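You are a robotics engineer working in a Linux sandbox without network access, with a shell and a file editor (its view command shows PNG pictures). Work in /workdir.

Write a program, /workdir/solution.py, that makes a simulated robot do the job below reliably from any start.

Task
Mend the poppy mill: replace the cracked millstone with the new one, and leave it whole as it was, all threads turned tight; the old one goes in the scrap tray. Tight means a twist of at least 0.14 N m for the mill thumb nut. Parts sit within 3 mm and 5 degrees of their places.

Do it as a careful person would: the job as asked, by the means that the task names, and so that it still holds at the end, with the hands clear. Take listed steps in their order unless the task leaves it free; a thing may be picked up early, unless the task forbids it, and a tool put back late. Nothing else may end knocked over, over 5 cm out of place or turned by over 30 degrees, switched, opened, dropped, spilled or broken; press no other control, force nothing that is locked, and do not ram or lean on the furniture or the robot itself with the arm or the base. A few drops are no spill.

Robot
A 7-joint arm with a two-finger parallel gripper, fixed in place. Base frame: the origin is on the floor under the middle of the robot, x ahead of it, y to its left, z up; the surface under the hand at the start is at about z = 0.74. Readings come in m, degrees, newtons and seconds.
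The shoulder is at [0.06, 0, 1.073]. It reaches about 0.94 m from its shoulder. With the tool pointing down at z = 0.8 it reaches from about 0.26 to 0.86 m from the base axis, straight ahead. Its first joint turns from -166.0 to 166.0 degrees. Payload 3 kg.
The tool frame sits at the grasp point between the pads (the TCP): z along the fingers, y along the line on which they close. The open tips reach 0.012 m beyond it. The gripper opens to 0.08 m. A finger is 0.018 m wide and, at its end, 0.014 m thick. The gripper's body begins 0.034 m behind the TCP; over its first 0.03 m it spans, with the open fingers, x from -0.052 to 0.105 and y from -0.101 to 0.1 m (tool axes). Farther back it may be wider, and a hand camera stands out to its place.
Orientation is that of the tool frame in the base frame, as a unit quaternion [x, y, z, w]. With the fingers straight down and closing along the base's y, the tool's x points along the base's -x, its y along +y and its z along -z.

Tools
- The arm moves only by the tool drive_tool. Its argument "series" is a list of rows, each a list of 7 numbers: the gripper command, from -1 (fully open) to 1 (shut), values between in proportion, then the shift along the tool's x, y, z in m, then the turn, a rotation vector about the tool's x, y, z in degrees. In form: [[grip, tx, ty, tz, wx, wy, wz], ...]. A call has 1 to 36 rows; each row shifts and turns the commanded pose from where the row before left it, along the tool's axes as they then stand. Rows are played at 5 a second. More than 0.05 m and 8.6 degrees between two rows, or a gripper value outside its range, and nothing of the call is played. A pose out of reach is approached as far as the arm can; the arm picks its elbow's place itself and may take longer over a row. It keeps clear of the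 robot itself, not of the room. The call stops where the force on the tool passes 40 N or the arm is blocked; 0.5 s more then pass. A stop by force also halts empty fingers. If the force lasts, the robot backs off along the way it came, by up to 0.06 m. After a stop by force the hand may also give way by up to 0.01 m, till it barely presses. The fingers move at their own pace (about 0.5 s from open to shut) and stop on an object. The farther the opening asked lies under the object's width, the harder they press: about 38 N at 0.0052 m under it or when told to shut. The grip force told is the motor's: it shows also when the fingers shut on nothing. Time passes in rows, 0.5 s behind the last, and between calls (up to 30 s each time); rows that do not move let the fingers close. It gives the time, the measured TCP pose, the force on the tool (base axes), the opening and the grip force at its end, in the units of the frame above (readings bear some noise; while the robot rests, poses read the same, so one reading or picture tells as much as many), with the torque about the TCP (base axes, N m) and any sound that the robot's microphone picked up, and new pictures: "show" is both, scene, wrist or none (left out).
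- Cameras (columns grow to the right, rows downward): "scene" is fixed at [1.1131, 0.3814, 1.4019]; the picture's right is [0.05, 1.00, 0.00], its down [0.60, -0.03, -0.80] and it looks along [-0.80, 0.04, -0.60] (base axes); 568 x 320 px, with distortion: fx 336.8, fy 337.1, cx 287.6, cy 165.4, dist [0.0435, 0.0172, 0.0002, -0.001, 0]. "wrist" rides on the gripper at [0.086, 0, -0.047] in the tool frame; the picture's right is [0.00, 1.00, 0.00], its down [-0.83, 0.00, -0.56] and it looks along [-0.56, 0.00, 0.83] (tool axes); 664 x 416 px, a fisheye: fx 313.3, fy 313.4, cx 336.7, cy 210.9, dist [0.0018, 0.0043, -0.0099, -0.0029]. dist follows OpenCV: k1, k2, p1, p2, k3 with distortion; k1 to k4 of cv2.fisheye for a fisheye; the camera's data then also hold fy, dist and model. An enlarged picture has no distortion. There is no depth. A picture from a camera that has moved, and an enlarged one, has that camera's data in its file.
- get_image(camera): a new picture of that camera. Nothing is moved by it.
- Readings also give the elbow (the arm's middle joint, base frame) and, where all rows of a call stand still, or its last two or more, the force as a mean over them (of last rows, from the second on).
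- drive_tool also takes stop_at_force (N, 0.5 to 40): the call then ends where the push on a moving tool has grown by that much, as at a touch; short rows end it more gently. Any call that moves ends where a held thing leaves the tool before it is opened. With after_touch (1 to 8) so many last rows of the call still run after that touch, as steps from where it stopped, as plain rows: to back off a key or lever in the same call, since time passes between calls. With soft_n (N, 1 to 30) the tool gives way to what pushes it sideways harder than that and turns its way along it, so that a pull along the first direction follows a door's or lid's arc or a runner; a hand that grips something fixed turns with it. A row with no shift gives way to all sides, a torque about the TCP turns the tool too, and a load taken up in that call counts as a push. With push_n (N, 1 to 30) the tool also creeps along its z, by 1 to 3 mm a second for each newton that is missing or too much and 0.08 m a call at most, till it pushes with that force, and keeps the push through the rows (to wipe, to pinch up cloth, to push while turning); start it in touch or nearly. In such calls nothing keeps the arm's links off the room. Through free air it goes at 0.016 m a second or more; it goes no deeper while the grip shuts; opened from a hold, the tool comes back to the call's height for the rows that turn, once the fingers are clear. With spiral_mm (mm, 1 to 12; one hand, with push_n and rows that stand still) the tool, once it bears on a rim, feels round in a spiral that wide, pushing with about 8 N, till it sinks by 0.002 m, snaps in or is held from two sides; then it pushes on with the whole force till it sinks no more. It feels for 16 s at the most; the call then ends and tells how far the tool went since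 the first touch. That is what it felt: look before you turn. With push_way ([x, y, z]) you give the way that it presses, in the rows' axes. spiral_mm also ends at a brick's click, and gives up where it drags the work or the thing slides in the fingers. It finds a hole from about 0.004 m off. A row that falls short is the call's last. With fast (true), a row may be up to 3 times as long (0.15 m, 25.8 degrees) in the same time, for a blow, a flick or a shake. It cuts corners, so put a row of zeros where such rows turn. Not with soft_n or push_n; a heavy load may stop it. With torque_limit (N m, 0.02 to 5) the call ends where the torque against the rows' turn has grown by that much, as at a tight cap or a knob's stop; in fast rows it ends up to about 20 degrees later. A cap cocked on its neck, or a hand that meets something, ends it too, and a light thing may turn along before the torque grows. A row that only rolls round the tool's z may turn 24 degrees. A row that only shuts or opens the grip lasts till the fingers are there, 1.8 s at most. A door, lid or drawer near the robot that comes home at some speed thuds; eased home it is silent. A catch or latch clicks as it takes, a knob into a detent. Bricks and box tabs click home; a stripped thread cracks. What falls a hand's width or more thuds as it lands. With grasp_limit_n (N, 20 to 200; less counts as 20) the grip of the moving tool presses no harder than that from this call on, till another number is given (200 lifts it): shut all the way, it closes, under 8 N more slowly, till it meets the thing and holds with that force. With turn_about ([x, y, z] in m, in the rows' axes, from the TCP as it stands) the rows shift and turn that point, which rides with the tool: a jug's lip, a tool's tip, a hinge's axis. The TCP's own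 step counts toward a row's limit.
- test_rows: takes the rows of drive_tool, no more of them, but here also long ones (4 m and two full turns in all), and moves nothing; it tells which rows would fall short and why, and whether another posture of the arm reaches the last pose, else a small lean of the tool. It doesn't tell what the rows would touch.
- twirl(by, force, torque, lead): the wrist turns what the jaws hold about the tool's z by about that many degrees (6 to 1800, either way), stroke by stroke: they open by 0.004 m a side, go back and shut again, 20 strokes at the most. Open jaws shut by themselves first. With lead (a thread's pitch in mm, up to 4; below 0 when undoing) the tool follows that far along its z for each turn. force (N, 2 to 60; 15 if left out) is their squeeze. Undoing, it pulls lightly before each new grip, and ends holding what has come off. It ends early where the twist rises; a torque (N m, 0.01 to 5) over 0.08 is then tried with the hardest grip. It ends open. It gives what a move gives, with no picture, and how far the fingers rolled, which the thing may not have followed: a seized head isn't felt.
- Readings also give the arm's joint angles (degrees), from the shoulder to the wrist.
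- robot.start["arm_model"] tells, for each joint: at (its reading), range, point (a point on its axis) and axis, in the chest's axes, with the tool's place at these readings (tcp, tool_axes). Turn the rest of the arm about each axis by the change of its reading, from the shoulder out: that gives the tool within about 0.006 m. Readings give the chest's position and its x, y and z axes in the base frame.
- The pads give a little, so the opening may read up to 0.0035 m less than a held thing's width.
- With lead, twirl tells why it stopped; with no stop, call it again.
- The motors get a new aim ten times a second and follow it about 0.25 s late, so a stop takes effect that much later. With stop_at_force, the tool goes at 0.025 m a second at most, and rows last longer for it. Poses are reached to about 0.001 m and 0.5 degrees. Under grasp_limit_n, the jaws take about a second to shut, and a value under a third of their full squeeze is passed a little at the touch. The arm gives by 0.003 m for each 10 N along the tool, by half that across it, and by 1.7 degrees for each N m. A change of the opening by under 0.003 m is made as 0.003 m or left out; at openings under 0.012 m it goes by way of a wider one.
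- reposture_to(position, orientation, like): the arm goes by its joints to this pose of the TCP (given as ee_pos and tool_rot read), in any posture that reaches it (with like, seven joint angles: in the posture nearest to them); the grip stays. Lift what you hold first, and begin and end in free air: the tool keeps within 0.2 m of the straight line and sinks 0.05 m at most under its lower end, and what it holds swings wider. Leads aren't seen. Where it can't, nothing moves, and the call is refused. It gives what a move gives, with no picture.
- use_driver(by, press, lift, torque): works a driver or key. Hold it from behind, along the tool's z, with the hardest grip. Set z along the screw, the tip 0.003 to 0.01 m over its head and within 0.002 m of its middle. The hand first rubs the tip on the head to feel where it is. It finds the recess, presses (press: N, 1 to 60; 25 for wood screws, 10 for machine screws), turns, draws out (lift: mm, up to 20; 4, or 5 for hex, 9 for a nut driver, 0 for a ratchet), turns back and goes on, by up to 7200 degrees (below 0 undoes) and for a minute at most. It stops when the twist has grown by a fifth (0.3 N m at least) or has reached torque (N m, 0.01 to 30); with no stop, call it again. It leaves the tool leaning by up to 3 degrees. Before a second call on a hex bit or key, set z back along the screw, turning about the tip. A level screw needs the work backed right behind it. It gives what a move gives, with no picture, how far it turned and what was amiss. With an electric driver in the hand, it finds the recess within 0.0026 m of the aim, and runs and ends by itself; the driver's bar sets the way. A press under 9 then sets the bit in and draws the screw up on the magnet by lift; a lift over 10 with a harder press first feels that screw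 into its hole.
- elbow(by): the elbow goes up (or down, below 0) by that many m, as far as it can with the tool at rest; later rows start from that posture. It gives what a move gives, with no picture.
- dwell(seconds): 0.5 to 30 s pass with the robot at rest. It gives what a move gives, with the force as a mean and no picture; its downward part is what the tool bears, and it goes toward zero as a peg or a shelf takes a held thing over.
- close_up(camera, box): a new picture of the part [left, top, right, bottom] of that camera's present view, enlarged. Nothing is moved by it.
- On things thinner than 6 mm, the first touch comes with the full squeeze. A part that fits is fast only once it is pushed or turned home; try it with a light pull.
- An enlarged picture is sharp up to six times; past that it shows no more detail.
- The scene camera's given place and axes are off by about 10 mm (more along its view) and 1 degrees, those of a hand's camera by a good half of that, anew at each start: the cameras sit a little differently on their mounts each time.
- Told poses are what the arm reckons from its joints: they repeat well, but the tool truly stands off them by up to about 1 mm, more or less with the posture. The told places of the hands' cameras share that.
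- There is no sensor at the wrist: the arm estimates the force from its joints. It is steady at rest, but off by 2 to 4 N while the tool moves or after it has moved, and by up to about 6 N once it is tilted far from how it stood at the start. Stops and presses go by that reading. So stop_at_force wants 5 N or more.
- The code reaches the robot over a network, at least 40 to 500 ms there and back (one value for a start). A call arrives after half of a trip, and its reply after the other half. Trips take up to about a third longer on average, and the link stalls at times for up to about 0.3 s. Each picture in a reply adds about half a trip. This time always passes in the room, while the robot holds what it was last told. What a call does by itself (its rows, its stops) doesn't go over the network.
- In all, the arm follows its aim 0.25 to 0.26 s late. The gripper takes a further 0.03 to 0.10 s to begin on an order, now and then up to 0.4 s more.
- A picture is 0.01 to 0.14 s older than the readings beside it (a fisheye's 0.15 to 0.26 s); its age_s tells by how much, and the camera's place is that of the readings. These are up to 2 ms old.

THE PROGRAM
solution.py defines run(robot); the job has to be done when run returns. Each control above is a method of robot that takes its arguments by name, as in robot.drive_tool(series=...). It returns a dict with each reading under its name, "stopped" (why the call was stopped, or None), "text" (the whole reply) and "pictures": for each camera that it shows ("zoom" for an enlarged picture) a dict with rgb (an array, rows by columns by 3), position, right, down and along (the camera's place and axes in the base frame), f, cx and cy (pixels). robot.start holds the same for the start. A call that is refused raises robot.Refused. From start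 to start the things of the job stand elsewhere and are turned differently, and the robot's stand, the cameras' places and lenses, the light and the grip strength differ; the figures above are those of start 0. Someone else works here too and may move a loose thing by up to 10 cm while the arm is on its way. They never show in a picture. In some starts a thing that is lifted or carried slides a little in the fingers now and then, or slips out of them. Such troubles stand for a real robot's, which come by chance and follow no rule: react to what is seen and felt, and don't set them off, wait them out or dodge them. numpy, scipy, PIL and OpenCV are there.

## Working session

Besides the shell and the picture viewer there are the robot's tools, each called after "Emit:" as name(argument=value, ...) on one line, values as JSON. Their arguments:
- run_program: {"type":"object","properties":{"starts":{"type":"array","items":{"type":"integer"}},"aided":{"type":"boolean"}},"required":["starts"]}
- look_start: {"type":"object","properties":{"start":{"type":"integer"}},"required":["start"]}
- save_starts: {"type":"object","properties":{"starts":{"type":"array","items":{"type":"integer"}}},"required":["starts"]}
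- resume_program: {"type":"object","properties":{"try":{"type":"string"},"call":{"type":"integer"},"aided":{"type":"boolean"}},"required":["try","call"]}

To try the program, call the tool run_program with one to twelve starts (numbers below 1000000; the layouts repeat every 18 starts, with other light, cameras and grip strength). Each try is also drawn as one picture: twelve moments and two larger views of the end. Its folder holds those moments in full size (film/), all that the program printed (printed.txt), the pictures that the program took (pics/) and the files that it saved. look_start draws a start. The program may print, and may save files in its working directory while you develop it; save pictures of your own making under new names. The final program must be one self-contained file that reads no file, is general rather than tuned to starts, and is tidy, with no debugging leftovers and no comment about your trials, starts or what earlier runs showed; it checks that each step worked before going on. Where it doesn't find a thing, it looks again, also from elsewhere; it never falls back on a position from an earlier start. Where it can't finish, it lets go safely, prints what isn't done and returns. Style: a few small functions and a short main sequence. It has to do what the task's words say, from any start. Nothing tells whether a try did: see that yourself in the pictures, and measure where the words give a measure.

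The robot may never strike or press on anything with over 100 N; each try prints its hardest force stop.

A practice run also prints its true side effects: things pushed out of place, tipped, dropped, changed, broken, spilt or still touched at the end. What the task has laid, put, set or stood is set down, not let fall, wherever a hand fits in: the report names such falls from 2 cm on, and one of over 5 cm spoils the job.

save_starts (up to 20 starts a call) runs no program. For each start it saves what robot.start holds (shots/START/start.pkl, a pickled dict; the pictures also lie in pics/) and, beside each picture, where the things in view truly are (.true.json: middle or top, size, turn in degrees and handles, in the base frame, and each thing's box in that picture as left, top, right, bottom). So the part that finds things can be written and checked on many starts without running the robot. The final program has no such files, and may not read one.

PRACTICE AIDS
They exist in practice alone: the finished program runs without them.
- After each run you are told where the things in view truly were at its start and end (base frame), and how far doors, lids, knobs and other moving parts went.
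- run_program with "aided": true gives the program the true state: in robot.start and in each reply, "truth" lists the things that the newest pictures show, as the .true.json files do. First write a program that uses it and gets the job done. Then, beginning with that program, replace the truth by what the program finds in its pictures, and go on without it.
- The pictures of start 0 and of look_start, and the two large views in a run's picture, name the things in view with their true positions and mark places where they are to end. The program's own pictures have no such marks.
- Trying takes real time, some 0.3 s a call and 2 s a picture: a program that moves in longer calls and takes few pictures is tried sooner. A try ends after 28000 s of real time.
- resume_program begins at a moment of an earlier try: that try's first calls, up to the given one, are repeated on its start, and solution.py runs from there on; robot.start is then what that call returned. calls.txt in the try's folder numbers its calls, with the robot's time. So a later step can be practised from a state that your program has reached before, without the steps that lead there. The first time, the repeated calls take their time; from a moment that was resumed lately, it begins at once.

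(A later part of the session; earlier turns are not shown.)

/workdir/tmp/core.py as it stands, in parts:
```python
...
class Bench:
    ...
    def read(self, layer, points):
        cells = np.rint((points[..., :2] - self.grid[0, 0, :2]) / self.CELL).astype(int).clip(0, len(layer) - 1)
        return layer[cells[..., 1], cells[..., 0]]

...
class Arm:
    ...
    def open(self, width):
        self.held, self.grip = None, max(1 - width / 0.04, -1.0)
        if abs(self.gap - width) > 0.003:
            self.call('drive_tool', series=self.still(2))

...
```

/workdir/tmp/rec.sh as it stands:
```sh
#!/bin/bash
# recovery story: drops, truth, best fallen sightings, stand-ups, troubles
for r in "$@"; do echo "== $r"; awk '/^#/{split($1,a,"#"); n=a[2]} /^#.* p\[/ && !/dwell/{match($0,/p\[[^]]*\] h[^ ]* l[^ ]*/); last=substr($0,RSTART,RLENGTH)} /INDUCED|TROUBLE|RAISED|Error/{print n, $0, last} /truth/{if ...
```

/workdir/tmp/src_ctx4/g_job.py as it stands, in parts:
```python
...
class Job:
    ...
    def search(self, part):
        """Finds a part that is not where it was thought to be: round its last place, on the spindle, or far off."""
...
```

```bash
cd /workdir; cp -r src tmp/src_030; grep -B6 -A3 "40 N" runs/030_start42/log.txt | cut -c1-330 | head -24; echo; awk '/>> finish/{f=1} f' runs/030_start44/log.txt | grep -A1 twirl | cut -c1-420
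```

```text
>> skim thumb nut [0.352, 0.382, 0.931, 84.563, 0.0]
#69 t306.1 drive_tool {'series': 13} p[0.351, 0.3822, 0.8085] h85.0 l0.2 gap0.0286 G36.1 F[0.4, 0.7, -0.3] T[-0.14, 0.18, -0.18] q[-8.0, 35.0, 54.0, 136.0, -55.0, 34.0, -175.0] 
>> see_held thumb nut
#70 close_up {'camera': 'wrist', 'box': [242.0, 203.0, 454.0, 415.0]}
  -- locate n2 r0.0139 near[0.351, 0.3822, 0.794] reach0.01 -> [0.351, 0.3828, 0.7931] ax[0.5, -0.2] share 0.95 [0.3s]
#71 t307.9 drive_tool {'series': 3} p[0.3517, 0.3816, 0.8084] h84.5 l0.2 gap0.0286 G36.2 F[1.4, 0.7, -0.2] T[-0.2, 0.07, -0.2] q[-8.0, 35.0, 54.0, 136.0, -54.0, 34.0, -174.0] 
#72 t311.6 drive_tool {'series': 19, 'stop_at_force': 6} p[0.3512, 0.3812, 0.7561] h84.5 l-0.2 gap0.0286 G35.9 F[-1.2, -1.0, -1.7] T[-0.1, -0.11, -0.08] q[0.0, 41.0, 45.0, 133.0, -64.0, 31.0, -168.0] STOP stopped in row 16: the force on the tool passed its limit at 40 N (the readings are from after the stop); the commanded pose 
>> let_go thumb nut
#73 t312.9 drive_tool {'series': 2} p[0.3512, 0.3813, 0.7561] h84.5 l-0.2 gap0.0506 G0.0 F[-1.0, -1.0, -1.3] T[-0.04, -0.06, -0.06] q[0.0, 41.0, 45.0, 133.0, -64.0, 31.0, -168.0] 
#74 t317.0 drive_tool {'series': 17, 'stop_at_force': 15} p[0.351, 0.3812, 0.8148] h84.5 l-0.2 gap0.0506 G0.1 F[-0.6, -0.9, -1.9] T[-0.17, -0.13, -0.31] q[-8.0, 34.0, 55.0, 137.0, -54.0, 35.0, -175.0] 
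--
  -- locate n2 r0.0139 near[0.2063, 0.5058, 0.9261] reach0.01 -> [0.2065, 0.5059, 0.9268] ax[-0.1, -0.4] share 0.93 [0.3s]
#224 t621.0 drive_tool {'series': 5} p[0.2066, 0.508, 0.9189] h-16.3 l-0.1 gap0.0287 G37.5 F[-0.1, -0.6, 0.2] T[-0.1, -0.01, -0.12] q[61.0, 10.0, 13.0, 131.0, -3.0, 39.0, -87.0] 
#225 t622.2 drive_tool {'series': 3} p[0.2062, 0.5072, 0.9188] h-16.3 l-0.1 gap0.0287 G37.1 F[0.7, -0.4, 0.3] T[-0.17, 0.16, 0.01] q[61.0, 10.0, 13.0, 131.0, -3.0, 39.0, -87.0] 
#226 t624.0 drive_tool {'series': 7, 'stop_at_force': 8} p[0.2065, 0.507, 0.9068] h-16.3 l0.0 gap0.0286 G37.4 F[0.6, 0.4, 1.7] T[-0.25, 0.05, 0.03] q[65.0, 11.0, 9.0, 132.0, -3.0, 38.0, -88.0] STOP stopped in row 5: the force on the tool changed by as much as was asked; the commanded pose now lies on the row's line, as far along
>> tighten
#227 t675.0 twirl {'by': 900, 'force': 20, 'lead': 1.25, 'torque': 0.16} p[0.2065, 0.5071, 0.904] h163.3 l-0.3 gap0.0448 G0.0 F[0.0, -0.1, -0.6] T[-0.12, -0.05, -0.02] q[60.0, 12.0, 14.0, 132.0, -5.0, 38.0, 94.0] 
   TEXT mean force: [-0.04, -0.11, -0.56] | finger_force: 0.0 | stops so far: 1, the hardest at 40 N | fingers rolled: 900.0 | strokes: 6 
#228 t675.9 elbow {'by': 0.2} p[0.2065, 0.5071, 0.904] h163.3 l-0.3 gap0.0448 G0.0 F[0.0, -0.1, -0.5] T[-0.12, -0.04, -0.02] q[60.0, 12.0, 14.0, 132.0, -5.0, 38.0, 94.0] 
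#229 t736.1 twirl {'by': 900, 'force': 20, 'lead': 1.25, 'torque': 0.16} p[0.2068, 0.5071, 0.9023] h162.3 l0.3 gap0.0448 G0.2 F[-0.4, -0.3, -0.1] T[-0.12, -0.05, -0.06] q[54.0, 12.0, 20.0, 132.0, -6.0, 37.0, 96.0] 
   TEXT mean force: [-0.47, -0.38, -0.11] | finger_force: 0.2 | stops so far: 1, the hardest at 40 N | fingers rolled: 900.0 | strokes: 6 
#230 t737.0 elbow {'by': 0.2} p[0.2068, 0.5071, 0.9023] h162.3 l0.3 gap0.0448 G0.1 F[-0.5, -0.3, -0.1] T[-0.12, -0.06, -0.06] q[54.0, 12.0, 20.0, 132.0, -6.0, 37.0, 96.0] 
#231 t772.2 twirl {'by': 900, 'force': 20, 'lead': 1.25, 'torque': 0.16} p[0.2066, 0.5069, 0.9019] h-127.5 l0.6 gap0.0448 G0.0 F[-0.1, 0.9, -0.4] T[-0.26, -0.13, -0.08] q[44.0, 13.0, 29.0, 131.0, -10.0, 38.0, 28.0] STOP the twist at the wrist rose to the torque asked for
   TEXT mean force: [-0.13, 0.85, -0.35] | finger_force: 0.0 | stops so far: 1, the hardest at 40 N | fingers rolled: 312.0 | strokes: 4 | stopped: the twist at the wrist rose to the torque asked for 

#272 t812.4 twirl {'by': 900, 'force': 20, 'lead': 1.25, 'torque': 0.16} p[0.3532, 0.4935, 0.9006] h-51.4 l0.1 gap0.0447 G0.1 F[-1.9, -0.1, 0.4] T[0.12, -0.04, 0.19] q[61.0, 18.0, -2.0, 122.0, 0.0, 40.0, -70.0] STOP the twist at the wrist rose to the torque asked for
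   TEXT mean force: [-1.96, -0.02, 0.47] | finger_force: 0.1 | fingers rolled: 0.0 | strokes: 2 | stopped: the twist at the wrist rose to the torque asked for 
#273 t823.6 twirl {'by': 20, 'force': 20, 'lead': 1.25, 'torque': 0.25} p[0.3533, 0.4933, 0.9004] h-53.5 l0.1 gap0.0449 G0.0 F[-0.2, -0.5, 0.3] T[0.2, 0.18, 0.16] q[60.0, 18.0, -1.0, 122.0, 0.0, 40.0, -68.0] STOP the twist at the wrist rose to the torque asked for
   TEXT mean force: [-0.12, -0.61, 0.36] | finger_force: 0.0 | fingers rolled: 1.0 | strokes: 2 | stopped: the twist at the wrist rose to the torque asked for 
#274 t835.0 twirl {'by': 20, 'force': 20, 'lead': 1.25, 'torque': 0.25} p[0.3534, 0.4933, 0.9003] h-56.3 l0.1 gap0.0452 G0.1 F[0.2, -1.6, 0.6] T[0.26, 0.28, 0.16] q[60.0, 18.0, -1.0, 122.0, 0.0, 40.0, -65.0] STOP the twist at the wrist rose to the torque asked for
   TEXT mean force: [0.21, -1.65, 0.56] | finger_force: 0.1 | fingers rolled: 1.0 | strokes: 2 | stopped: the twist at the wrist rose to the torque asked for 
#275 t846.7 twirl {'by': 900, 'force': 20, 'lead': 1.25, 'torque': 0.16} p[0.3533, 0.4932, 0.9002] h-57.1 l0.1 gap0.0452 G0.1 F[-0.7, 1.1, 1.4] T[-0.02, 0.03, 0.04] q[60.0, 18.0, -0.0, 122.0, 0.0, 40.0, -64.0] STOP the twist at the wrist rose to the torque asked for
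   TEXT mean force: [-0.65, 1.02, 1.42] | finger_force: 0.1 | fingers rolled: 0.0 | strokes: 2 | stopped: the twist at the wrist rose to the torque asked for 
```

```bash
cd /workdir; python - <<'E'
import re,glob
for f in sorted(glob.glob('runs/0[23][09]_start*/log.txt')):
    if '020_' in f: continue
    t=open(f).read()
    if '>> finish' not in t: continue
    tail=t[t.rindex('>> finish'):]
    out=[]
    for m in re.finditer(r"twirl \{'by': (\S+), .*?'torque': ([\d.]+)\}(.*)\n   TEXT(.*)",tail):
        r=re.search(r'fingers rolled: ([-\d.]+)',m.group(4)); out.append(f"{m.group(2)}:{r.group(1) if r else '?'}{'S' if 'STOP' in m.group(3) else '-'}")
    print(f.split('/')[1],' '.join(out))
E
tmp/rec.sh 030_start47 029_start31 029_start36
```

```text
029_start28 0.16:2.0S 0.25:1.0S 0.25:2.0S 0.16:0.0S
029_start29 0.16:2.0S 0.25:1.0S 0.25:1.0S 0.16:0.0S
029_start30 0.16:1.0S 0.25:1.0S 0.25:1.0S 0.16:0.0S
029_start31 0.16:2.0S 0.25:20.0- 0.25:1.0S 0.16:0.0S
029_start33 0.16:1.0S 0.25:0.0S 0.25:1.0S 0.16:0.0S
029_start35 0.16:2.0S 0.25:2.0S 0.25:0.0S 0.16:0.0S
029_start36 0.16:1.0S 0.25:1.0S 0.25:2.0S 0.16:0.0S
029_start37 0.16:1.0S 0.25:1.0S 0.25:1.0S 0.16:1.0S
029_start38 0.16:0.0S 0.25:20.0- 0.25:2.0S 0.16:0.0S
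029_start39 0.16:0.0S 0.25:20.0- 0.25:1.0S 0.16:0.0S
030_start32 0.16:2.0S 0.25:1.0S 0.25:1.0S 0.16:0.0S
030_start34 0.16:1.0S 0.25:20.0- 0.25:2.0S 0.16:0.0S
030_start40 0.16:0.0S 0.25:1.0S 0.25:20.0- 0.16:1.0S
030_start41 0.16:1.0S 0.25:1.0S 0.25:0.0S 0.16:0.0S
030_start42 0.16:2.0S 0.25:20.0- 0.25:0.0S 0.16:0.0S
030_start43 0.16:1.0S 0.25:1.0S 0.25:1.0S 0.16:0.0S
030_start44 0.16:0.0S 0.25:1.0S 0.25:1.0S 0.16:0.0S
030_start45 0.16:16.0S 0.25:20.0- 0.25:2.0S 0.16:1.0S
030_start46 0.16:0.0S 0.25:20.0- 0.25:1.0S 0.16:0.0S
030_start47 0.16:1.0S 0.25:20.0- 0.25:1.0S 0.16:0.0S
030_start48 0.16:0.0S 0.25:20.0- 0.25:1.0S 0.16:0.0S
030_start49 0.16:2.0S 0.25:1.0S 0.25:0.0S 0.16:0.0S
== 030_start47
235 TROUBLE (the thumb nut slipped out of the fingers,) p[0.3536,0.4487,0.8859] h-41.1 l-0.1
249  LF thumb nut near[0.4,0.461,0.74] -> [0.403,0.461,0.756] tilt 180 az 72 share 0.66
249  LF thumb nut near[0.4,0.461,0.77] -> [0.393,0.453,0.786] tilt 180 az -148 share 0.51
253  LF thumb nut near[0.36,0.596,0.74] -> [0.38,0.625,0.755] tilt 95 az -46 share 0.52
257  LF thumb nut near[0.4,0.461,0.74] -> [0.404,0.461,0.756] tilt 180 az 81 share 0.67
257  LF thumb nut near[0.4,0.461,0.77] -> [0.4,0.448,0.786] tilt 180 az -65 share 0.53
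265  LF thumb nut near[0.395,0.461,0.74] -> [0.403,0.461,0.756] tilt 180 az 46 share 0.83
265  LF thumb nut near[0.395,0.461,0.77] -> [0.385,0.456,0.786] tilt 180 az -161 share 0.66
271 >> stand_up thumb
289  LF thumb nut near[0.41,0.361,0.74] -> [0.415,0.357,0.74] tilt 0 az -108 share 0.60
292  LF thumb nut near[0.36,0.596,0.74] -> [0.391,0.613,0.754] tilt 84 az 133 share 0.55
297  LF thumb nut near[0.41,0.361,0.74] -> [0.414,0.356,0.74] tilt 0 az 26 share 0.50
298  LF thumb nut near[0.545,0.416,0.74] -> [0.573,0.444,0.755] tilt 91 az 168 share 0.49
305  LF thumb nut near[0.41,0.361,0.74] -> [0.415,0.356,0.74] tilt 0 az 115 share 0.78
307  LF thumb nut near[0.64,0.416,0.74] -> [0.633,0.444,0.755] tilt 89 az -157 share 0.46
== 029_start31
234 TROUBLE (the thumb nut slipped out of the fingers,) p[0.1194,0.5431,0.8092] h-72.9 l-0.2
249  LF thumb nut near[0.09,0.549,0.74] -> [0.087,0.551,0.74] tilt 0 az -76 share 0.70
252  LF thumb nut near[0.32,0.569,0.77] -> [0.311,0.544,0.772] tilt 9 az -65 share 0.50
267 TROUBLE (the thumb nut slipped out of the fingers,) p[0.0877,0.5504,0.8097] h-108.0 l0.0
282  LF thumb nut near[0.07,0.549,0.74] -> [0.064,0.549,0.74] tilt 0 az -44 share 0.68
290  LF thumb nut near[0.065,0.544,0.74] -> [0.064,0.549,0.74] tilt 0 az 118 share 0.62
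298  LF thumb nut near[0.07,0.544,0.74] -> [0.065,0.55,0.74] tilt 0 az 27 share 0.81
300  LF thumb nut near[0.13,0.814,0.74] -> [0.098,0.835,0.755] tilt 98 az 13 share 0.60
== 029_start36
211 TROUBLE (the crank slipped out of the fingers,) p[0.4298,0.3579,0.8108] h-82.6 l0.2
226  LF crank near[0.429,0.362,0.74] -> [0.429,0.354,0.741] tilt 1 az -23 share 0.77
227  LF crank near[0.569,0.447,0.74] -> [0.597,0.403,0.752] tilt 90 az 75 share 0.46
241 TROUBLE (the arm of the crank is not seen,) p[0.4282,0.3549,0.815] h-83.1 l0.1
256  LF crank near[0.474,0.417,0.74] -> [0.471,0.409,0.741] tilt 1 az -38 share 0.72
257  LF crank near[0.564,0.452,0.74] -> [0.597,0.403,0.752] tilt 90 az 75 share 0.47
```

```bash
cd /workdir && ls && cat build.sh && wc -l src/* && cat src/a_head.py src/b_vision.py
```

```text
base.py
body.py
body2.py
build.sh
pics
runs
shots
solution.py
src
start0
tmp
#!/bin/bash
# usage: build.sh dev|final
cd /workdir
cat src/a_head.py src/b_vision.py src/c_locate.py src/d_body.py src/e_bench.py src/f_arm.py src/g_job.py > tmp/core.py
if [ "$1" = final ]; then cp tmp/core.py solution.py; else
( cat tmp/core.py; echo; echo "DEV_ENTER = 'survey transfer finish look_at_mill pick hover_over recover search_table put_on set_down let_go unscrew carry see_held true_crank tighten free_hand stand_up skim'.split()"; cat src/z_dev.py; [ -n "$2" ] && cat "$2" ) > solution.py; fi
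python -c "import ast;ast.parse(open('/workdir/solution.py').read())" && wc -l solution.py
   84 src/a_head.py
  147 src/b_vision.py
  198 src/c_locate.py
  113 src/d_body.py
   89 src/e_bench.py
  140 src/f_arm.py
  546 src/g_job.py
  144 src/z_dev.py
 1461 total
"""Mends the poppy mill: takes it apart, swaps the millstone and puts it together again.

Lengths are in metres and angles in degrees. A tool pose is (x, y, z, heading, lean): the hand's
camera stands out toward the heading, and the fingers lean that way from straight down.
"""
from collections import namedtuple

import cv2
import numpy as np
from scipy import ndimage, optimize, signal, spatial
from scipy.spatial.transform import Rotation

TABLE = 0.74
UP = np.array([0.0, 0.0, 1.0])
SHOULDER = np.array([0.06, 0.0, TABLE])

# rings: the round edges seen from above, as (radius, height over the part's foot).
# seat: the foot's height over the table when the part is on the mill.
# width, hold, lean: the opening that grips it, the height of the grip and the lean of the hand.
# The tall parts are gripped aslant, so that the spindle passes between palm and camera.
Part = namedtuple('Part', 'name rings radius height seat width hold lean', defaults=(0, 0, 0, 0))
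BASE = Part('mill', ((0.0688, 0.0438), (0.0657, 0.044), (0.003, 0.1612)), 0.106, 0.1612)
STONE_RINGS = ((0.0439, 0.0195), (0.0208, 0.042), (0.0048, 0.042))
OLD_STONE = Part('cracked millstone', STONE_RINGS, 0.044, 0.042, 0.054, 0.0412, 0.039, 50)
NEW_STONE = OLD_STONE._replace(name='new millstone')
CUP = Part('seed cup', ((0.0268, 0.030), (0.0242, 0.030), (0.009, 0.034), (0.0045, 0.034), (0.019, 0.003)),
           0.027, 0.034, 0.096, 0.0528, 0.029, 50)
CRANK = Part('crank', ((0.0116, 0.014), (0.0057, 0.014), (0.0044, 0.0127), (0.012, 0.0003)),
             0.012, 0.040, 0.1308, 0.0228, 0.0155, 0)
NUT = Part('thumb nut', ((0.0139, 0.016), (0.0043, 0.016)), 0.015, 0.016, 0.145, 0.0288, 0.0145, 0)
KNOB = Part('knob of the crank', ((0.0079, 0.040),), 0.011, 0.040, CRANK.seat, 0.0206, 0.032, 0)
WHOLE_MILL = (OLD_STONE, CUP, CRANK, NUT)
KNOB_REACH, HUB_FLATS = 0.0632, 22.5

# For a part that has fallen over: its convex lumps, as rings and where along x they stand, and its rings from below.
LUMPS = {NUT: [([(0.0086, 0), (0.0086, 0.004)], [0]),
               ([(0.0139, 0.004), (0.0146, 0.005), (0.0146, 0.015), (0.0139, 0.016)], [0])],
         CUP: [([(0.019, 0), (0.027, 0.009), (0.027, 0.03)], [0]), ([(0.009, 0.03), (0.009, 0.034)], [0])],
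         CRANK: [([(0.012, 0), (0.012, 0.0135)], [0]), ([(0.006, 0.0005), (0.006, 0.0045)], [0, 0.066]),
                 ([(0.0065, 0.0045), (0.01, 0.0145), (0.011, 0.0315), (0.008, 0.04)], [KNOB_REACH])]}
UNDERSIDE = {NUT: ((0.0139, -0.004), (0.0083, 0), (0.0043, -0.001)), CUP: ((0.019, 0), (0.005, 0)), CRANK: ((0.005, 0),)}
for stone in (OLD_STONE, NEW_STONE):
    LUMPS[stone] = [([(0.044, 0), (0.044, 0.0195), (0.041, 0.0225)], [0]), ([(0.021, 0.0225), (0.021, 0.042)], [0])]
    UNDERSIDE[stone] = ((0.044, 0), (0.005, 0))
# How it may lie: its pitch and roll, how far these may be off, and what is added to the share of its edges that is seen.
LIES = ((0, 0, 0.5, 0), (10, 0, 5, -0.05), (-18, 0, 5, -0.05), (0, 90, 2, -0.02), (0, -90, 2, -0.02), (0, 180, 0.5, 0.04))

SCRAP_SIDE, TRAY_FLOOR, PLATE = 0.155, 0.004, 0.03
THREAD, PITCH_MM, SNUG_NM, FIRM_NM = 0.008, 1.25, 0.16, 0.25
PARTLY_SEEN, CLEARLY_SEEN = 0.42, 0.53
FINGER_ROOM, FINGERTIPS = 0.022, 0.016
# Heights: of a carried part's foot over the loose things and over the spindle, and of the empty hand.
LOW, HIGH, TRAVEL = TABLE + 0.055, TABLE + BASE.height + 0.015, TABLE + 0.23


class Trouble(Exception):
    """A step did not work out."""


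def level(angle):
    """The level unit vector(s) of a heading."""
    a = np.radians(angle)
    return np.stack([np.cos(a), np.sin(a), 0 * a], -1)


def apart(a, b):
    return np.linalg.norm(np.asarray(a)[..., :2] - np.asarray(b)[..., :2], axis=-1)


def heading_of(way):
    return np.degrees(np.arctan2(way[1], way[0]))


def bearing(point):
    return heading_of(point[:2] - SHOULDER[:2])


def at_height(pose, z):
    return np.array([*pose[:2], z, *pose[3:]])


def wrapped(angle):
    return (angle + 180) % 360 - 180


# ---------------------------------------------------------------- seeing

class Camera:
    """The hand's camera at one moment. mount is its shift and turn (tool axes) from where it is said to be."""

    def __init__(self, data, tool, mount):
        self.data, self.tool, self.mount = data, tool, mount

    def place(self, mount=None):
        mount = self.mount if mount is None else mount
        axes = np.stack([self.data[k] for k in ('right', 'down', 'along')], 1)
        return (self.data['position'] + self.tool @ mount[:3],
                Rotation.from_rotvec(self.tool @ mount[3:]).as_matrix() @ axes)

    def pixels(self, points, mount=None):
        place, axes = self.place(mount)
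        ray, lens = (points - place) @ axes, self.data
        if lens.get('model') == 'fisheye':
            off = np.hypot(ray[..., 0], ray[..., 1]) + 1e-12
            angle = np.minimum(np.arctan2(off, ray[..., 2]), 1.35)
            scale = angle * np.polyval([*lens['dist'][::-1], 1], angle ** 2) / off
        else:
            scale = 1 / np.maximum(ray[..., 2], 1e-6)
        return ray[..., :2] * scale[..., None] * [lens['f'], lens.get('fy', lens['f'])] + [lens['cx'], lens['cy']]

    def pixel_size(self, point):
        return np.linalg.norm(point - self.place()[0]) / self.data['f']


class View(Camera):
    """A picture of the hand's camera, in logarithmic brightness, with its slopes."""

    def __init__(self, data, tool, mount):
        super().__init__(data, tool, mount)
        self.image = np.log(data['rgb'].astype(np.float32) + 25)
        smooth = cv2.GaussianBlur(self.image, (0, 0), 1.1)
        self.slopes = [cv2.Sobel(smooth, -1, *order) / 8 for order in ((1, 0), (0, 1))]
        self.grain = max(float(np.median(np.linalg.norm(np.dstack(self.slopes), axis=2))), 0.002)


def sample(image, pixels):
    """The image at a grid of pixels; NaN outside it."""
    return cv2.remap(image, pixels.astype(np.float32), None, cv2.INTER_LINEAR, borderValue=(np.nan,) * 3)


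def grid_round(centre, reach, cell):
    steps = np.arange(-int(reach / cell), int(reach / cell) + 1) * cell
    x, y = np.meshgrid(steps, steps)
    return centre + np.stack([x, y, 0 * x], -1)


def in_sight(points, rings, eye):
    """Which points the eye sees past the walls that stand under the rings; all is given from their foot."""
    way = eye - points
    nearest = -(points * way)[..., :2].sum(-1) / (way[..., :2] ** 2).sum(-1)
    seen = True
    for radius, height in rings:
        under = np.maximum(height - points[..., 2], 0) / way[..., 2]
        inside = [apart(points + way * t[..., None], UP) < radius - 2e-4
                  for t in (0 * under, np.clip(nearest, 0, under), under)]
        seen &= np.any(inside, 0) == np.all(inside, 0)
    return seen


def edge_map(view, centre, reach, cell):
    """The edges on a level grid, as complex numbers: twice the angle of their normal, and how clear they are."""
    image = cv2.GaussianBlur(view.image, (0, 0), max(0.5 * cell / view.pixel_size(centre), 0.3))
    flat = cv2.GaussianBlur(sample(image, view.pixels(grid_round(centre, reach, cell))), (0, 0), 0.8)
    slope = np.nan_to_num(cv2.Sobel(flat, -1, 1, 0)) + 1j * np.nan_to_num(cv2.Sobel(flat, -1, 0, 1))
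    return (slope ** 2).sum(2) / ((abs(slope) ** 2).sum(2) + 0.06)


def ring_map(view, rings, centre, reach, cell):
    """A level grid round centre, and how well the rings show with their foot in each cell (0 to 1)."""
    total, weight = 0, 0
    for radius, height in rings:
        rim = int(radius / cell) + 3
        x, y = np.meshgrid(*[np.arange(-rim, rim + 1)] * 2)
        seen = in_sight(radius * level(np.degrees(np.arctan2(-y, -x))) + height * UP, rings, view.place()[0] - centre)
        band = seen * np.exp(-0.5 * (np.hypot(x, y) - radius / cell) ** 2) / np.sqrt(radius)
        edges = edge_map(view, centre + height * UP, (int(reach / cell) + rim + 0.5) * cell, cell)
        total = total + signal.fftconvolve(edges, band * np.exp(-2j * np.arctan2(y, x)), 'valid').real
        weight += band.sum()
    return grid_round(centre, reach, cell), total / weight


def peaks(grid, score, count):
    tops = np.argwhere((score == ndimage.maximum_filter(score, 11)) & np.isfinite(score))
    return [grid[i, j] for i, j in sorted(tops.tolist(), key=lambda k: -score[k[0], k[1]])[:count]]


def outline(rings, eye):
    """The points along the rings that an eye there sees, and the direction of the edge at each."""
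    points, ways = [], []
    for radius, height in rings:
        angles = np.linspace(0, 360, int(400 * np.sqrt(radius)), endpoint=False)
        points += list(radius * level(angles) + height * UP)
        ways += list(level(angles + 90))
    seen = in_sight(np.array(points), rings, eye)
    return np.array(points)[seen], np.array(ways)[seen]


def edges_near(view, points, ways, width, mount=None):
    """For each model point: the clearest edge within width across it, its normal, and if there is one."""
    pixels = view.pixels(points, mount)
    along = view.pixels(points + 1e-4 * ways, mount) - pixels
    normal = along[:, ::-1] * [1, -1] / (np.linalg.norm(along, axis=1, keepdims=True) + 1e-12)
    steps = np.linspace(-1, 1, 41) * max(width / view.pixel_size(points.mean(0)), 2.5)
    probes = pixels[:, None] + normal[:, None] * steps[:, None]
    dx, dy = (np.nan_to_num(sample(slope, probes)) for slope in view.slopes)
    nx, ny = normal[:, :1, None], normal[:, 1:, None]
    across, aslant = np.linalg.norm(dx * nx + dy * ny, axis=2), np.linalg.norm(dx * ny - dy * nx, axis=2)
    crest = (across > np.roll(across, 1, 1)) & (across >= np.roll(across, -1, 1)) & (across > 3 * aslant)
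    crest[:, [0, -1]] = False
    best = (crest * across * np.exp(-1.5 * (steps / steps[-1]) ** 2)).argmax(1)
    rows = np.arange(len(points))
    return probes[rows, best], normal, crest[rows, best] & (across[rows, best] > 2.5 * view.grain)


def fit_edges(views, model, guess, spread, widths=(0.002, 0.0012, 0.0006, 0.0004)):
    """Moves the guess until the model's edges lie on those in the pictures.

    model(values) gives points, ways and a camera mount; spread is how far each value may be off.
    Returns the values and the share of the points that met an edge.
    """
    guess, spread = np.array(guess, float), np.array(spread, float)
    values, free = guess.copy(), spread > 0

    def misses(found):
        points, _, mount = model(values)
        return np.concatenate([((view.pixels(points[ok], mount) - at[ok]) * normal[ok]).sum(1)
                               for view, (at, normal, ok) in zip(views, found)])

    def residuals(shift, found, slack):
        values[free] = guess[free] + shift * spread[free]
        miss = misses(found) / slack
        return np.concatenate([miss / (1 + miss ** 2) ** 0.4, 2 * shift])

    for width in widths:
        points, ways, mount = model(values)
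        found = [edges_near(view, points, ways, width, mount) for view in views]
        slack = max(0.25 * width / views[0].pixel_size(points.mean(0)), 1)
        shift = optimize.least_squares(residuals, (values - guess)[free] / spread[free], args=(found, slack), max_nfev=15).x
        values[free] = guess[free] + shift * spread[free]
    return values, np.sum(abs(misses(found)) < 1.5) / (len(points) * len(views))
```

```bash
cd /workdir && cat src/c_locate.py src/d_body.py
```

```text
Sighting = namedtuple('Sighting', 'foot turn share')


def tilt_of(seen):
    return np.degrees(np.arccos(np.clip(seen.turn.apply(UP)[2], -1, 1)))


def clearest(sightings):
    """The clearest of some sightings, or None if none is clear."""
    return max((seen for seen in sightings if seen and seen.share > CLEARLY_SEEN), key=lambda seen: seen.share, default=None)


def fit_pose(view, points, ways, guess, spread):
    """Sights edges that are given from a thing's foot; the guess is that foot and a turn about their middle."""
    middle = points.mean(0)

    def model(values):
        turn = Rotation.from_rotvec(values[3:], degrees=True)
        return turn.apply(points - middle) + middle + values[:3], turn.apply(ways), view.mount

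    values, share = fit_edges([view], model, guess, spread)
    turn = Rotation.from_rotvec(values[3:], degrees=True)
    return Sighting(values[:3] + middle - turn.apply(middle), turn, share)


def rings_of(stack):
    """The rings of the mill with these parts on it, less those that another part covers."""
    rings = list(BASE.rings)
    for part in stack:
        above = [other for other in stack if other.seat > part.seat]
        rings += [(r, part.seat + h) for r, h in part.rings
                  if all(r > other.radius + 0.002 for other in above) and (h > 0.01 or not above)]
    return rings


def locate(view, rings, centre, reach, rise, tilt):
    """Sights a thing whose foot is within reach of centre and rise of its height, and upright within tilt."""
    cell = max(1.5 * view.pixel_size(centre), max(rings)[0] / 50, reach / 50, 0.0005)
    count = int(rise / (3 * cell) + 0.5)
    maps = [ring_map(view, rings, centre + 3 * cell * k * UP, reach, cell) for k in range(-count, count + 1)]
    maps.sort(key=lambda pair: -pair[1].max())
    guesses = [(spot, 0 * UP) for spot in [centre] + [peaks(*pair, 1)[0] for pair in maps[:3]]]
    guesses += [(centre, way) for way in tilt * level(np.arange(0, 360, 60)) if tilt > 2]
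    spread = [*np.minimum([reach, reach, rise], 0.003), tilt, tilt, 0]
    return max((fit_pose(view, *outline(rings, view.place()[0] - foot), [*foot, *turn], spread) for foot, turn in guesses),
               key=lambda seen: seen.share)


def lumps_of(part):
    """The points of each of the part's lumps."""
    circle = level(np.arange(0, 360, 10))
    return [np.vstack([radius * circle + [x, 0, height] for radius, height in rings for x in places])
            for rings, places in LUMPS[part]]


def points_of(part, seen):
    return seen.foot + seen.turn.apply(np.vstack(lumps_of(part)))


def silhouette(view, lumps):
    """The points along the common outline of convex lumps in a picture, and the direction of the edge at each."""
    hulls, lines = [spatial.ConvexHull(view.pixels(lump)) for lump in lumps], []
    for lump, hull in zip(lumps, hulls):
        corners = np.append(hull.vertices, hull.vertices[0])
        along = np.cumsum([0, *apart(hull.points[corners[1:]], hull.points[corners[:-1]])]) * view.pixel_size(lump[0])
        line = np.transpose([np.interp(np.arange(0, along[-1], 0.001), along, column) for column in lump[corners].T])
        lines.append([line[1:], np.diff(line, axis=0) / 0.001])
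    points, ways = np.concatenate(lines, 1)
    outside = [(view.pixels(points) @ hull.equations[:, :2].T + hull.equations[:, 2]).max(1) > -1 for hull in hulls]
    return points[np.all(outside, 0)], ways[np.all(outside, 0)]


def edges_of(view, part, foot, turn):
    """The edges that a picture shows of a part that lies so, from its foot: its outline, and its top or its underside."""
    points, ways = silhouette(view, [foot + turn.apply(lump) for lump in lumps_of(part)])
    eye = turn.inv().apply(view.place()[0] - foot)
    if abs(eye[2]) > 0.3 * np.linalg.norm(eye):
        mirror = [1, 1, np.sign(eye[2])]
        on_rings, round_rings = outline(part.rings if eye[2] > 0 else UNDERSIDE[part], eye * mirror)
        points, ways = np.vstack([points, foot + turn.apply(on_rings * mirror)]), np.vstack([ways, turn.apply(round_rings)])
    return points - foot, ways


def locate_fallen(view, part, near):
    """Sights a part that lies near a point, on a floor at that point's height, whichever way up."""
    cell, reach, rim = 0.001, 30, 70
    centre, eye, cloud = near + 0.015 * UP, view.place()[0], np.vstack(lumps_of(part))
    places = grid_round(centre, (reach + 0.5) * cell, cell)
    edges = np.lib.stride_tricks.sliding_window_view(edge_map(view, centre, (reach + rim + 0.5) * cell, cell), places.shape[:2])

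    def cells(points):
        ray = points - eye
        return (eye + ray * (centre[2] - eye[2]) / ray[:, 2:] - centre) @ [1, 1j, 0] / cell

    def best_place(turn):
        lying = turn.apply(cloud)
        foot = at_height(centre - lying.mean(0), near[2] - lying[:, 2].min())
        points, ways = edges_of(view, part, foot, turn)
        at = cells(foot + points)
        normal = np.angle(cells(foot + points + 1e-4 * ways) - at) + np.pi / 2
        rows, columns = np.rint([at.imag + rim, at.real + rim]).astype(int).clip(0, 2 * rim)
        match = np.tensordot(np.exp(-2j * normal), edges[rows, columns], 1).real / len(points)
        return match.max(), foot + peaks(places, match, 1)[0] - centre, turn

    def sighting(pitch, roll, give, favour):
        turns = Rotation.from_euler('ZYX', [(heading, pitch, roll) for heading in range(0, 360, 6)], degrees=True)
        _, foot, turn = max(map(best_place, turns), key=lambda best: best[0])
        for _ in range(2):
            spread = [0.003, 0.003, 0.001, give, give, 5]
            foot, change, share = fit_pose(view, *edges_of(view, part, foot, turn), [*foot, 0, 0, 0], spread)
            turn = change * turn
        return Sighting(foot, turn, share + favour)

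    return max((sighting(*lie) for lie in (LIES[:-1] if part is CRANK else LIES)), key=lambda seen: seen.share)


def changes(before, now):
    """The pixels at which a picture differs from an earlier one from the same place, by more than a small shift."""
    first, second = (cv2.GaussianBlur(view.image, (0, 0), 1.0) for view in (before, now))
    second -= np.median(second - first, (0, 1))
    bounds = cv2.erode(first, np.ones((5, 5))), cv2.dilate(first, np.ones((5, 5)))
    return (np.linalg.norm(second - np.clip(second, *bounds), axis=2) > 0.14).astype(np.float32)


def calibrate(views, rings, guess):
    """The mill's foot and the camera's mount, from views of the mill from several sides."""
    seen = [locate(view, rings, guess, 0.03, 0.02, 1).foot for view in views]
    terms = np.vstack([np.hstack([np.eye(3), -view.tool]) for view in views] + [[[0, 0, 1, 0, 0, 0]]])
    start = np.linalg.lstsq(terms, np.append(np.concatenate(seen), TABLE), rcond=None)[0]
    points, ways = outline(rings, 10 * UP)
    values, share = fit_edges(views, lambda v: (points + v[:3], ways, v[3:]), [*start, 0, 0, 0],
                              [0.005] * 6 + [0.02] * 3, (0.003, 0.002, 0.0012, 0.0006, 0.0004))
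    if share < 0.5:
        raise Trouble('the views of the mill do not agree')
    return values[:3], values[3:]


def crank_heading(views, foot, headings):
    """The way that the crank's dark arm points from its hub: the darkest of these headings, refined."""
    arm = np.array([(x, y, 0.005) for x in np.linspace(0.017, 0.05, 25) for y in (-0.006, 0.006)])
    inside = foot + np.stack([turn.apply(arm * [1, 0.7, 1]) for turn in Rotation.from_rotvec(np.outer(headings, UP), True)])
    shade = np.hstack([sample(view.image, view.pixels(inside))[..., 0] for view in views])
    darkest = headings[np.nan_to_num(shade, nan=np.nanmedian(shade)).mean(1).argmin()]
    knob, round_knob = outline(KNOB.rings, UP)
    points = np.vstack([arm, knob + [KNOB_REACH, 0, 0]])
    ways = np.vstack([np.tile([1, 0, 0], (len(arm), 1)), round_knob])

    def model(values):
        turn = Rotation.from_euler('ZY', values, degrees=True)
        return foot + turn.apply(points), turn.apply(ways), views[0].mount

    fits = [fit_edges(views, model, [darkest + off, droop], [3, 2], (0.002, 0.001, 0.0005))
            for off in (-3, 0, 3) for droop in (0, 3, 6)]
    values, share = max(fits, key=lambda fit: fit[1])
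    if share < 0.25:
        raise Trouble('the arm of the crank is not seen')
    return values[0]


def plate_corner(views, mill):
    """The heading of one corner of the mill's dark, square foot."""
    angles = np.arange(0, 360, 2.0)
    circles = mill + PLATE * UP + np.multiply.outer([0.085, 0.095], level(angles))
    shade = np.nansum([sample(view.image, view.pixels(circles))[..., 0] for view in views], (0, 1))
    return np.degrees(np.angle(-shade @ np.exp(4j * np.radians(angles)))) / 4


def find_new_stone(views, mill):
    """The foot of the millstone that is not on the mill."""
    grids, scores = zip(*[ring_map(view, STONE_RINGS[:2], mill + TRAY_FLOOR * UP, 0.65, 0.003) for view in views])
    return peaks(grids[0], sum(scores) * (apart(grids[0], mill) > 0.1), 1)[0]


def colours(view, grid, wood):
    """Where on a level grid the picture shows anything at all, wood, the scrap tray's red, or grey and black."""
    tint = cv2.GaussianBlur(sample(view.image, view.pixels(grid)), (0, 0), 1.0) - wood
    red, yellow, light = tint[..., 0] - tint[..., 1], tint[..., 1] - tint[..., 2], tint[..., 1]
    wooden = (abs(red - yellow) < 0.075) & (abs(red + yellow) < 0.12) & (abs(light) < 0.5)
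    return np.isfinite(light), wooden, red > 0.33, ((red + yellow < -0.15) | (light < -0.6)) & (red <= 0.33)


def find_scrap_tray(views, wood, near, reach):
    """The middle of the red tray's floor, or None; what hides a part of the tray counts neither way."""
    cell, rim = 0.004, 34
    grid = grid_round(np.array([*near[:2], TABLE + 0.018]), (int(reach / cell) + rim + 0.5) * cell, cell)
    _, wooden, red, _ = np.any([colours(view, grid, wood) for view in views], 0)
    x, y = np.meshgrid(*[np.arange(-rim, rim + 1) * cell] * 2)
    best, middle = 0.0, None
    for c, s, _ in level(np.arange(0, 90, 6.0)):
        out = np.maximum(abs(c * x + s * y), abs(c * y - s * x)) - SCRAP_SIDE / 2
        match = signal.fftconvolve(red - 0.3 * wooden, (out < 0) - 1.0 * ((out >= 0) & (out < 0.02)), 'valid')
        if match.max() > best:
            best, middle = match.max(), peaks(grid[rim:-rim, rim:-rim], match, 1)[0]
    if middle is None or red[apart(grid, middle) < 0.11].sum() < 0.15 * (SCRAP_SIDE / cell) ** 2:
        return None
    return np.array([*middle[:2], TABLE + TRAY_FLOOR])


# ---------------------------------------------------------------- planning

def tool_axes(pose):
    """The tool's axes, as columns, for one pose or many."""
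    angles = np.asarray(pose, float)[..., 3:] * [1, -1]
    return Rotation.from_euler('ZY', angles, degrees=True).as_matrix() * [1, -1, -1]


def steps_between(a, b, stride):
    """Poses evenly spaced from a (left out) to b, at most stride and 8 degrees apart."""
    way = b - a
    count = max(np.linalg.norm(way[..., :3], axis=-1).max() / stride, np.linalg.norm(way[..., 3:], axis=-1).max() / 8, 1)
    count = int(np.ceil(count))
    return [a + way * (k + 1) / count for k in range(count)]


def turned(matrices, vectors):
    return (matrices @ vectors[..., None])[..., 0]


class Body:
    """The arm's joints and its bulk, as balls, to try out many routes before one is driven."""

    HAND = [(0, y, z, 0.025) for y in (-0.08, -0.04, 0, 0.04, 0.08) for z in (-0.058, -0.085)] + [
        (-0.034, 0, -0.065, 0.022), (0.09, 0, -0.06, 0.03), (0, -0.047, -0.003, 0.011), (0, 0.047, -0.003, 0.011)]

    def __init__(self, start):
        model, chest = start['arm_model'], np.array(start['chest position'])
        self.zero, self.limits = np.radians(model['at']), np.radians(model['range']).T
        self.points, self.tcp = model['point'] + chest, model['tcp'] + chest
        self.axes = model['axis'] / np.linalg.norm(model['axis'], axis=1, keepdims=True)
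        self.tool = Rotation.from_matrix(np.transpose(model['tool_axes'])).as_matrix()
        wrist, along, side = self.points[5], self.axes[4], self.axes[5]
        balls = [(6, self.tcp + self.tool @ ball[:3], ball[3]) for ball in self.HAND]
        balls += [(6, self.tcp - back * self.tool[:, 2], 0.052) for back in (0.13, 0.17, 0.21, 0.25)]
        balls += [(4, wrist + out * side - back * along, radius) for out, back, radius in (
            (0, 0, 0.055), (0.075, 0, 0.058), (0.085, 0.08, 0.04), (0.05, 0.16, 0.05), (0, 0.22, 0.06), (0, 0.3, 0.065))]
        balls.append((3, self.points[3], 0.1))
        self.links, self.centres, self.radii = (np.array(column) for column in zip(*balls))
        self.of_hand = np.arange(len(balls)) < len(self.HAND)

    def spread(self, opening):
        """Moves the balls of the fingertips, the hand's last two, to this opening."""
        tips = np.array(self.HAND)[-2:, :3] * [1, (opening + 0.014) / 0.094, 1]
        self.centres[len(self.HAND) - 2:len(self.HAND)] = self.tcp + tips @ self.tool.T

    def motions(self, joints):
        """How each link is turned and shifted from where it stood at the start."""
        turn, shift, turns, shifts = np.eye(3), np.zeros(3), [], []
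        for angle, point, axis in zip((joints - self.zero).T, self.points, self.axes):
            step = Rotation.from_rotvec(np.outer(angle, axis)).as_matrix()
            shift, turn = shift + turned(turn, point - step @ point), turn @ step
            turns.append(turn)
            shifts.append(shift)
        return np.stack(turns, 1), np.stack(shifts, 1)

    def follow(self, joints, poses):
        """The joints after the least change that brings the tool to the poses, the miss and the balls."""
        goal = tool_axes(poses)
        for last in (False, False, False, True):
            turns, shifts = self.motions(joints)
            tcp = turns[:, 6] @ self.tcp + shifts[:, 6]
            twist = Rotation.from_matrix(goal @ (turns[:, 6] @ self.tool).transpose(0, 2, 1)).as_rotvec()
            miss = np.hstack([poses[:, :3] - tcp, 0.3 * twist])
            if last:
                return joints, np.linalg.norm(miss, axis=1), turned(turns[:, self.links], self.centres) + shifts[:, self.links]
            axes = turned(turns, self.axes)
            rates = np.concatenate([np.cross(axes, tcp[:, None] - turned(turns, self.points) - shifts), 0.3 * axes], 2)
            weights = np.linalg.solve(rates.transpose(0, 2, 1) @ rates + 1e-4 * np.eye(6), miss[..., None])
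            joints = np.clip(joints + (rates @ weights)[..., 0], *self.limits)

    def gaps(self, balls, tcp, bench):
        """The room that each ball has to each post, to the table, and to the walls or the leaflet, which leans back."""
        posts = bench.posts()
        aside = np.maximum(apart(balls[:, :, None], posts) - posts[:, 2], 0)
        to_posts = np.hypot(aside, np.maximum(balls[..., 2:] - posts[:, 3], 0))
        worked_on = apart(tcp[:, None], posts) < np.maximum(posts[:, 2], 0.02)
        to_posts[self.of_hand[:, None] & worked_on[:, None]] = 1
        to_posts[:, self.links < 6, 0] = 1
        high = balls[..., 2] - TABLE
        to_walls = np.minimum(bench.read(bench.to_leaflet, balls) + 0.4 * high * self.of_hand, bench.read(bench.to_walls, balls) - 0.02)
        return np.dstack([to_posts, high + 0.04 * self.of_hand, to_walls]) - self.radii[:, None]

    def lowest(self, poses, part, bench):
        """The least heights of the tool that keep the hand and the part in it clear of the things on the table."""
        hand, posts = np.array(self.HAND), bench.posts()[1:]
        offsets = np.concatenate([hand[:, :3] @ tool_axes(poses).transpose(0, 2, 1), np.zeros((len(poses), 1, 3))], 1)
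        reach = np.append(hand[:, 3], KNOB_REACH + KNOB.radius if part is CRANK else part.radius)
        depth = np.append(hand[:, 3], part.hold) - offsets[..., 2]
        aside = apart((poses[:, None, :3] + offsets)[:, :, None], posts) - posts[:, 2] - reach[:, None]
        return (posts[:, 3] + 0.015 + depth[..., None] - 2 * np.maximum(aside - 0.025, 0)).max((1, 2))

    def costs(self, joints, routes, bench):
        """How near each route (a row of poses) comes to joint stops and to things; infinite where it meets them."""
        joints = np.tile(np.radians(joints), (len(routes), 1))
        room, gap, jerk, miss = np.pi, 1.0, 0.0, 0.0
        for leg in range(routes.shape[1] - 1):
            for poses in steps_between(routes[:, leg], routes[:, leg + 1], 0.03):
                before = joints
                joints, off, balls = self.follow(joints, poses)
                room = np.minimum(room, np.minimum(joints - self.limits[0], self.limits[1] - joints))
                gap = np.minimum(gap, self.gaps(balls, poses, bench))
                jerk, miss = np.maximum(jerk, abs(joints - before).max(1)), np.maximum(miss, off)

        def short(value, wanted):
            return np.maximum(1 - value / wanted, 0) ** 2

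        cost = 6 * short(np.degrees(room), 30).sum(1) + 2 * short(gap, 0.04).sum((1, 2))
        cost += np.maximum(np.degrees(jerk) / 12 - 1, 0) ** 2 + abs(np.diff(routes[..., 3])).sum(1) / 1500
        cost += 2 * apart(routes[:, 1:], routes[:, :-1]).sum(1)
        return np.where((miss < 0.008) & (gap[..., :-1].min((1, 2)) > 0), cost, np.inf)
```

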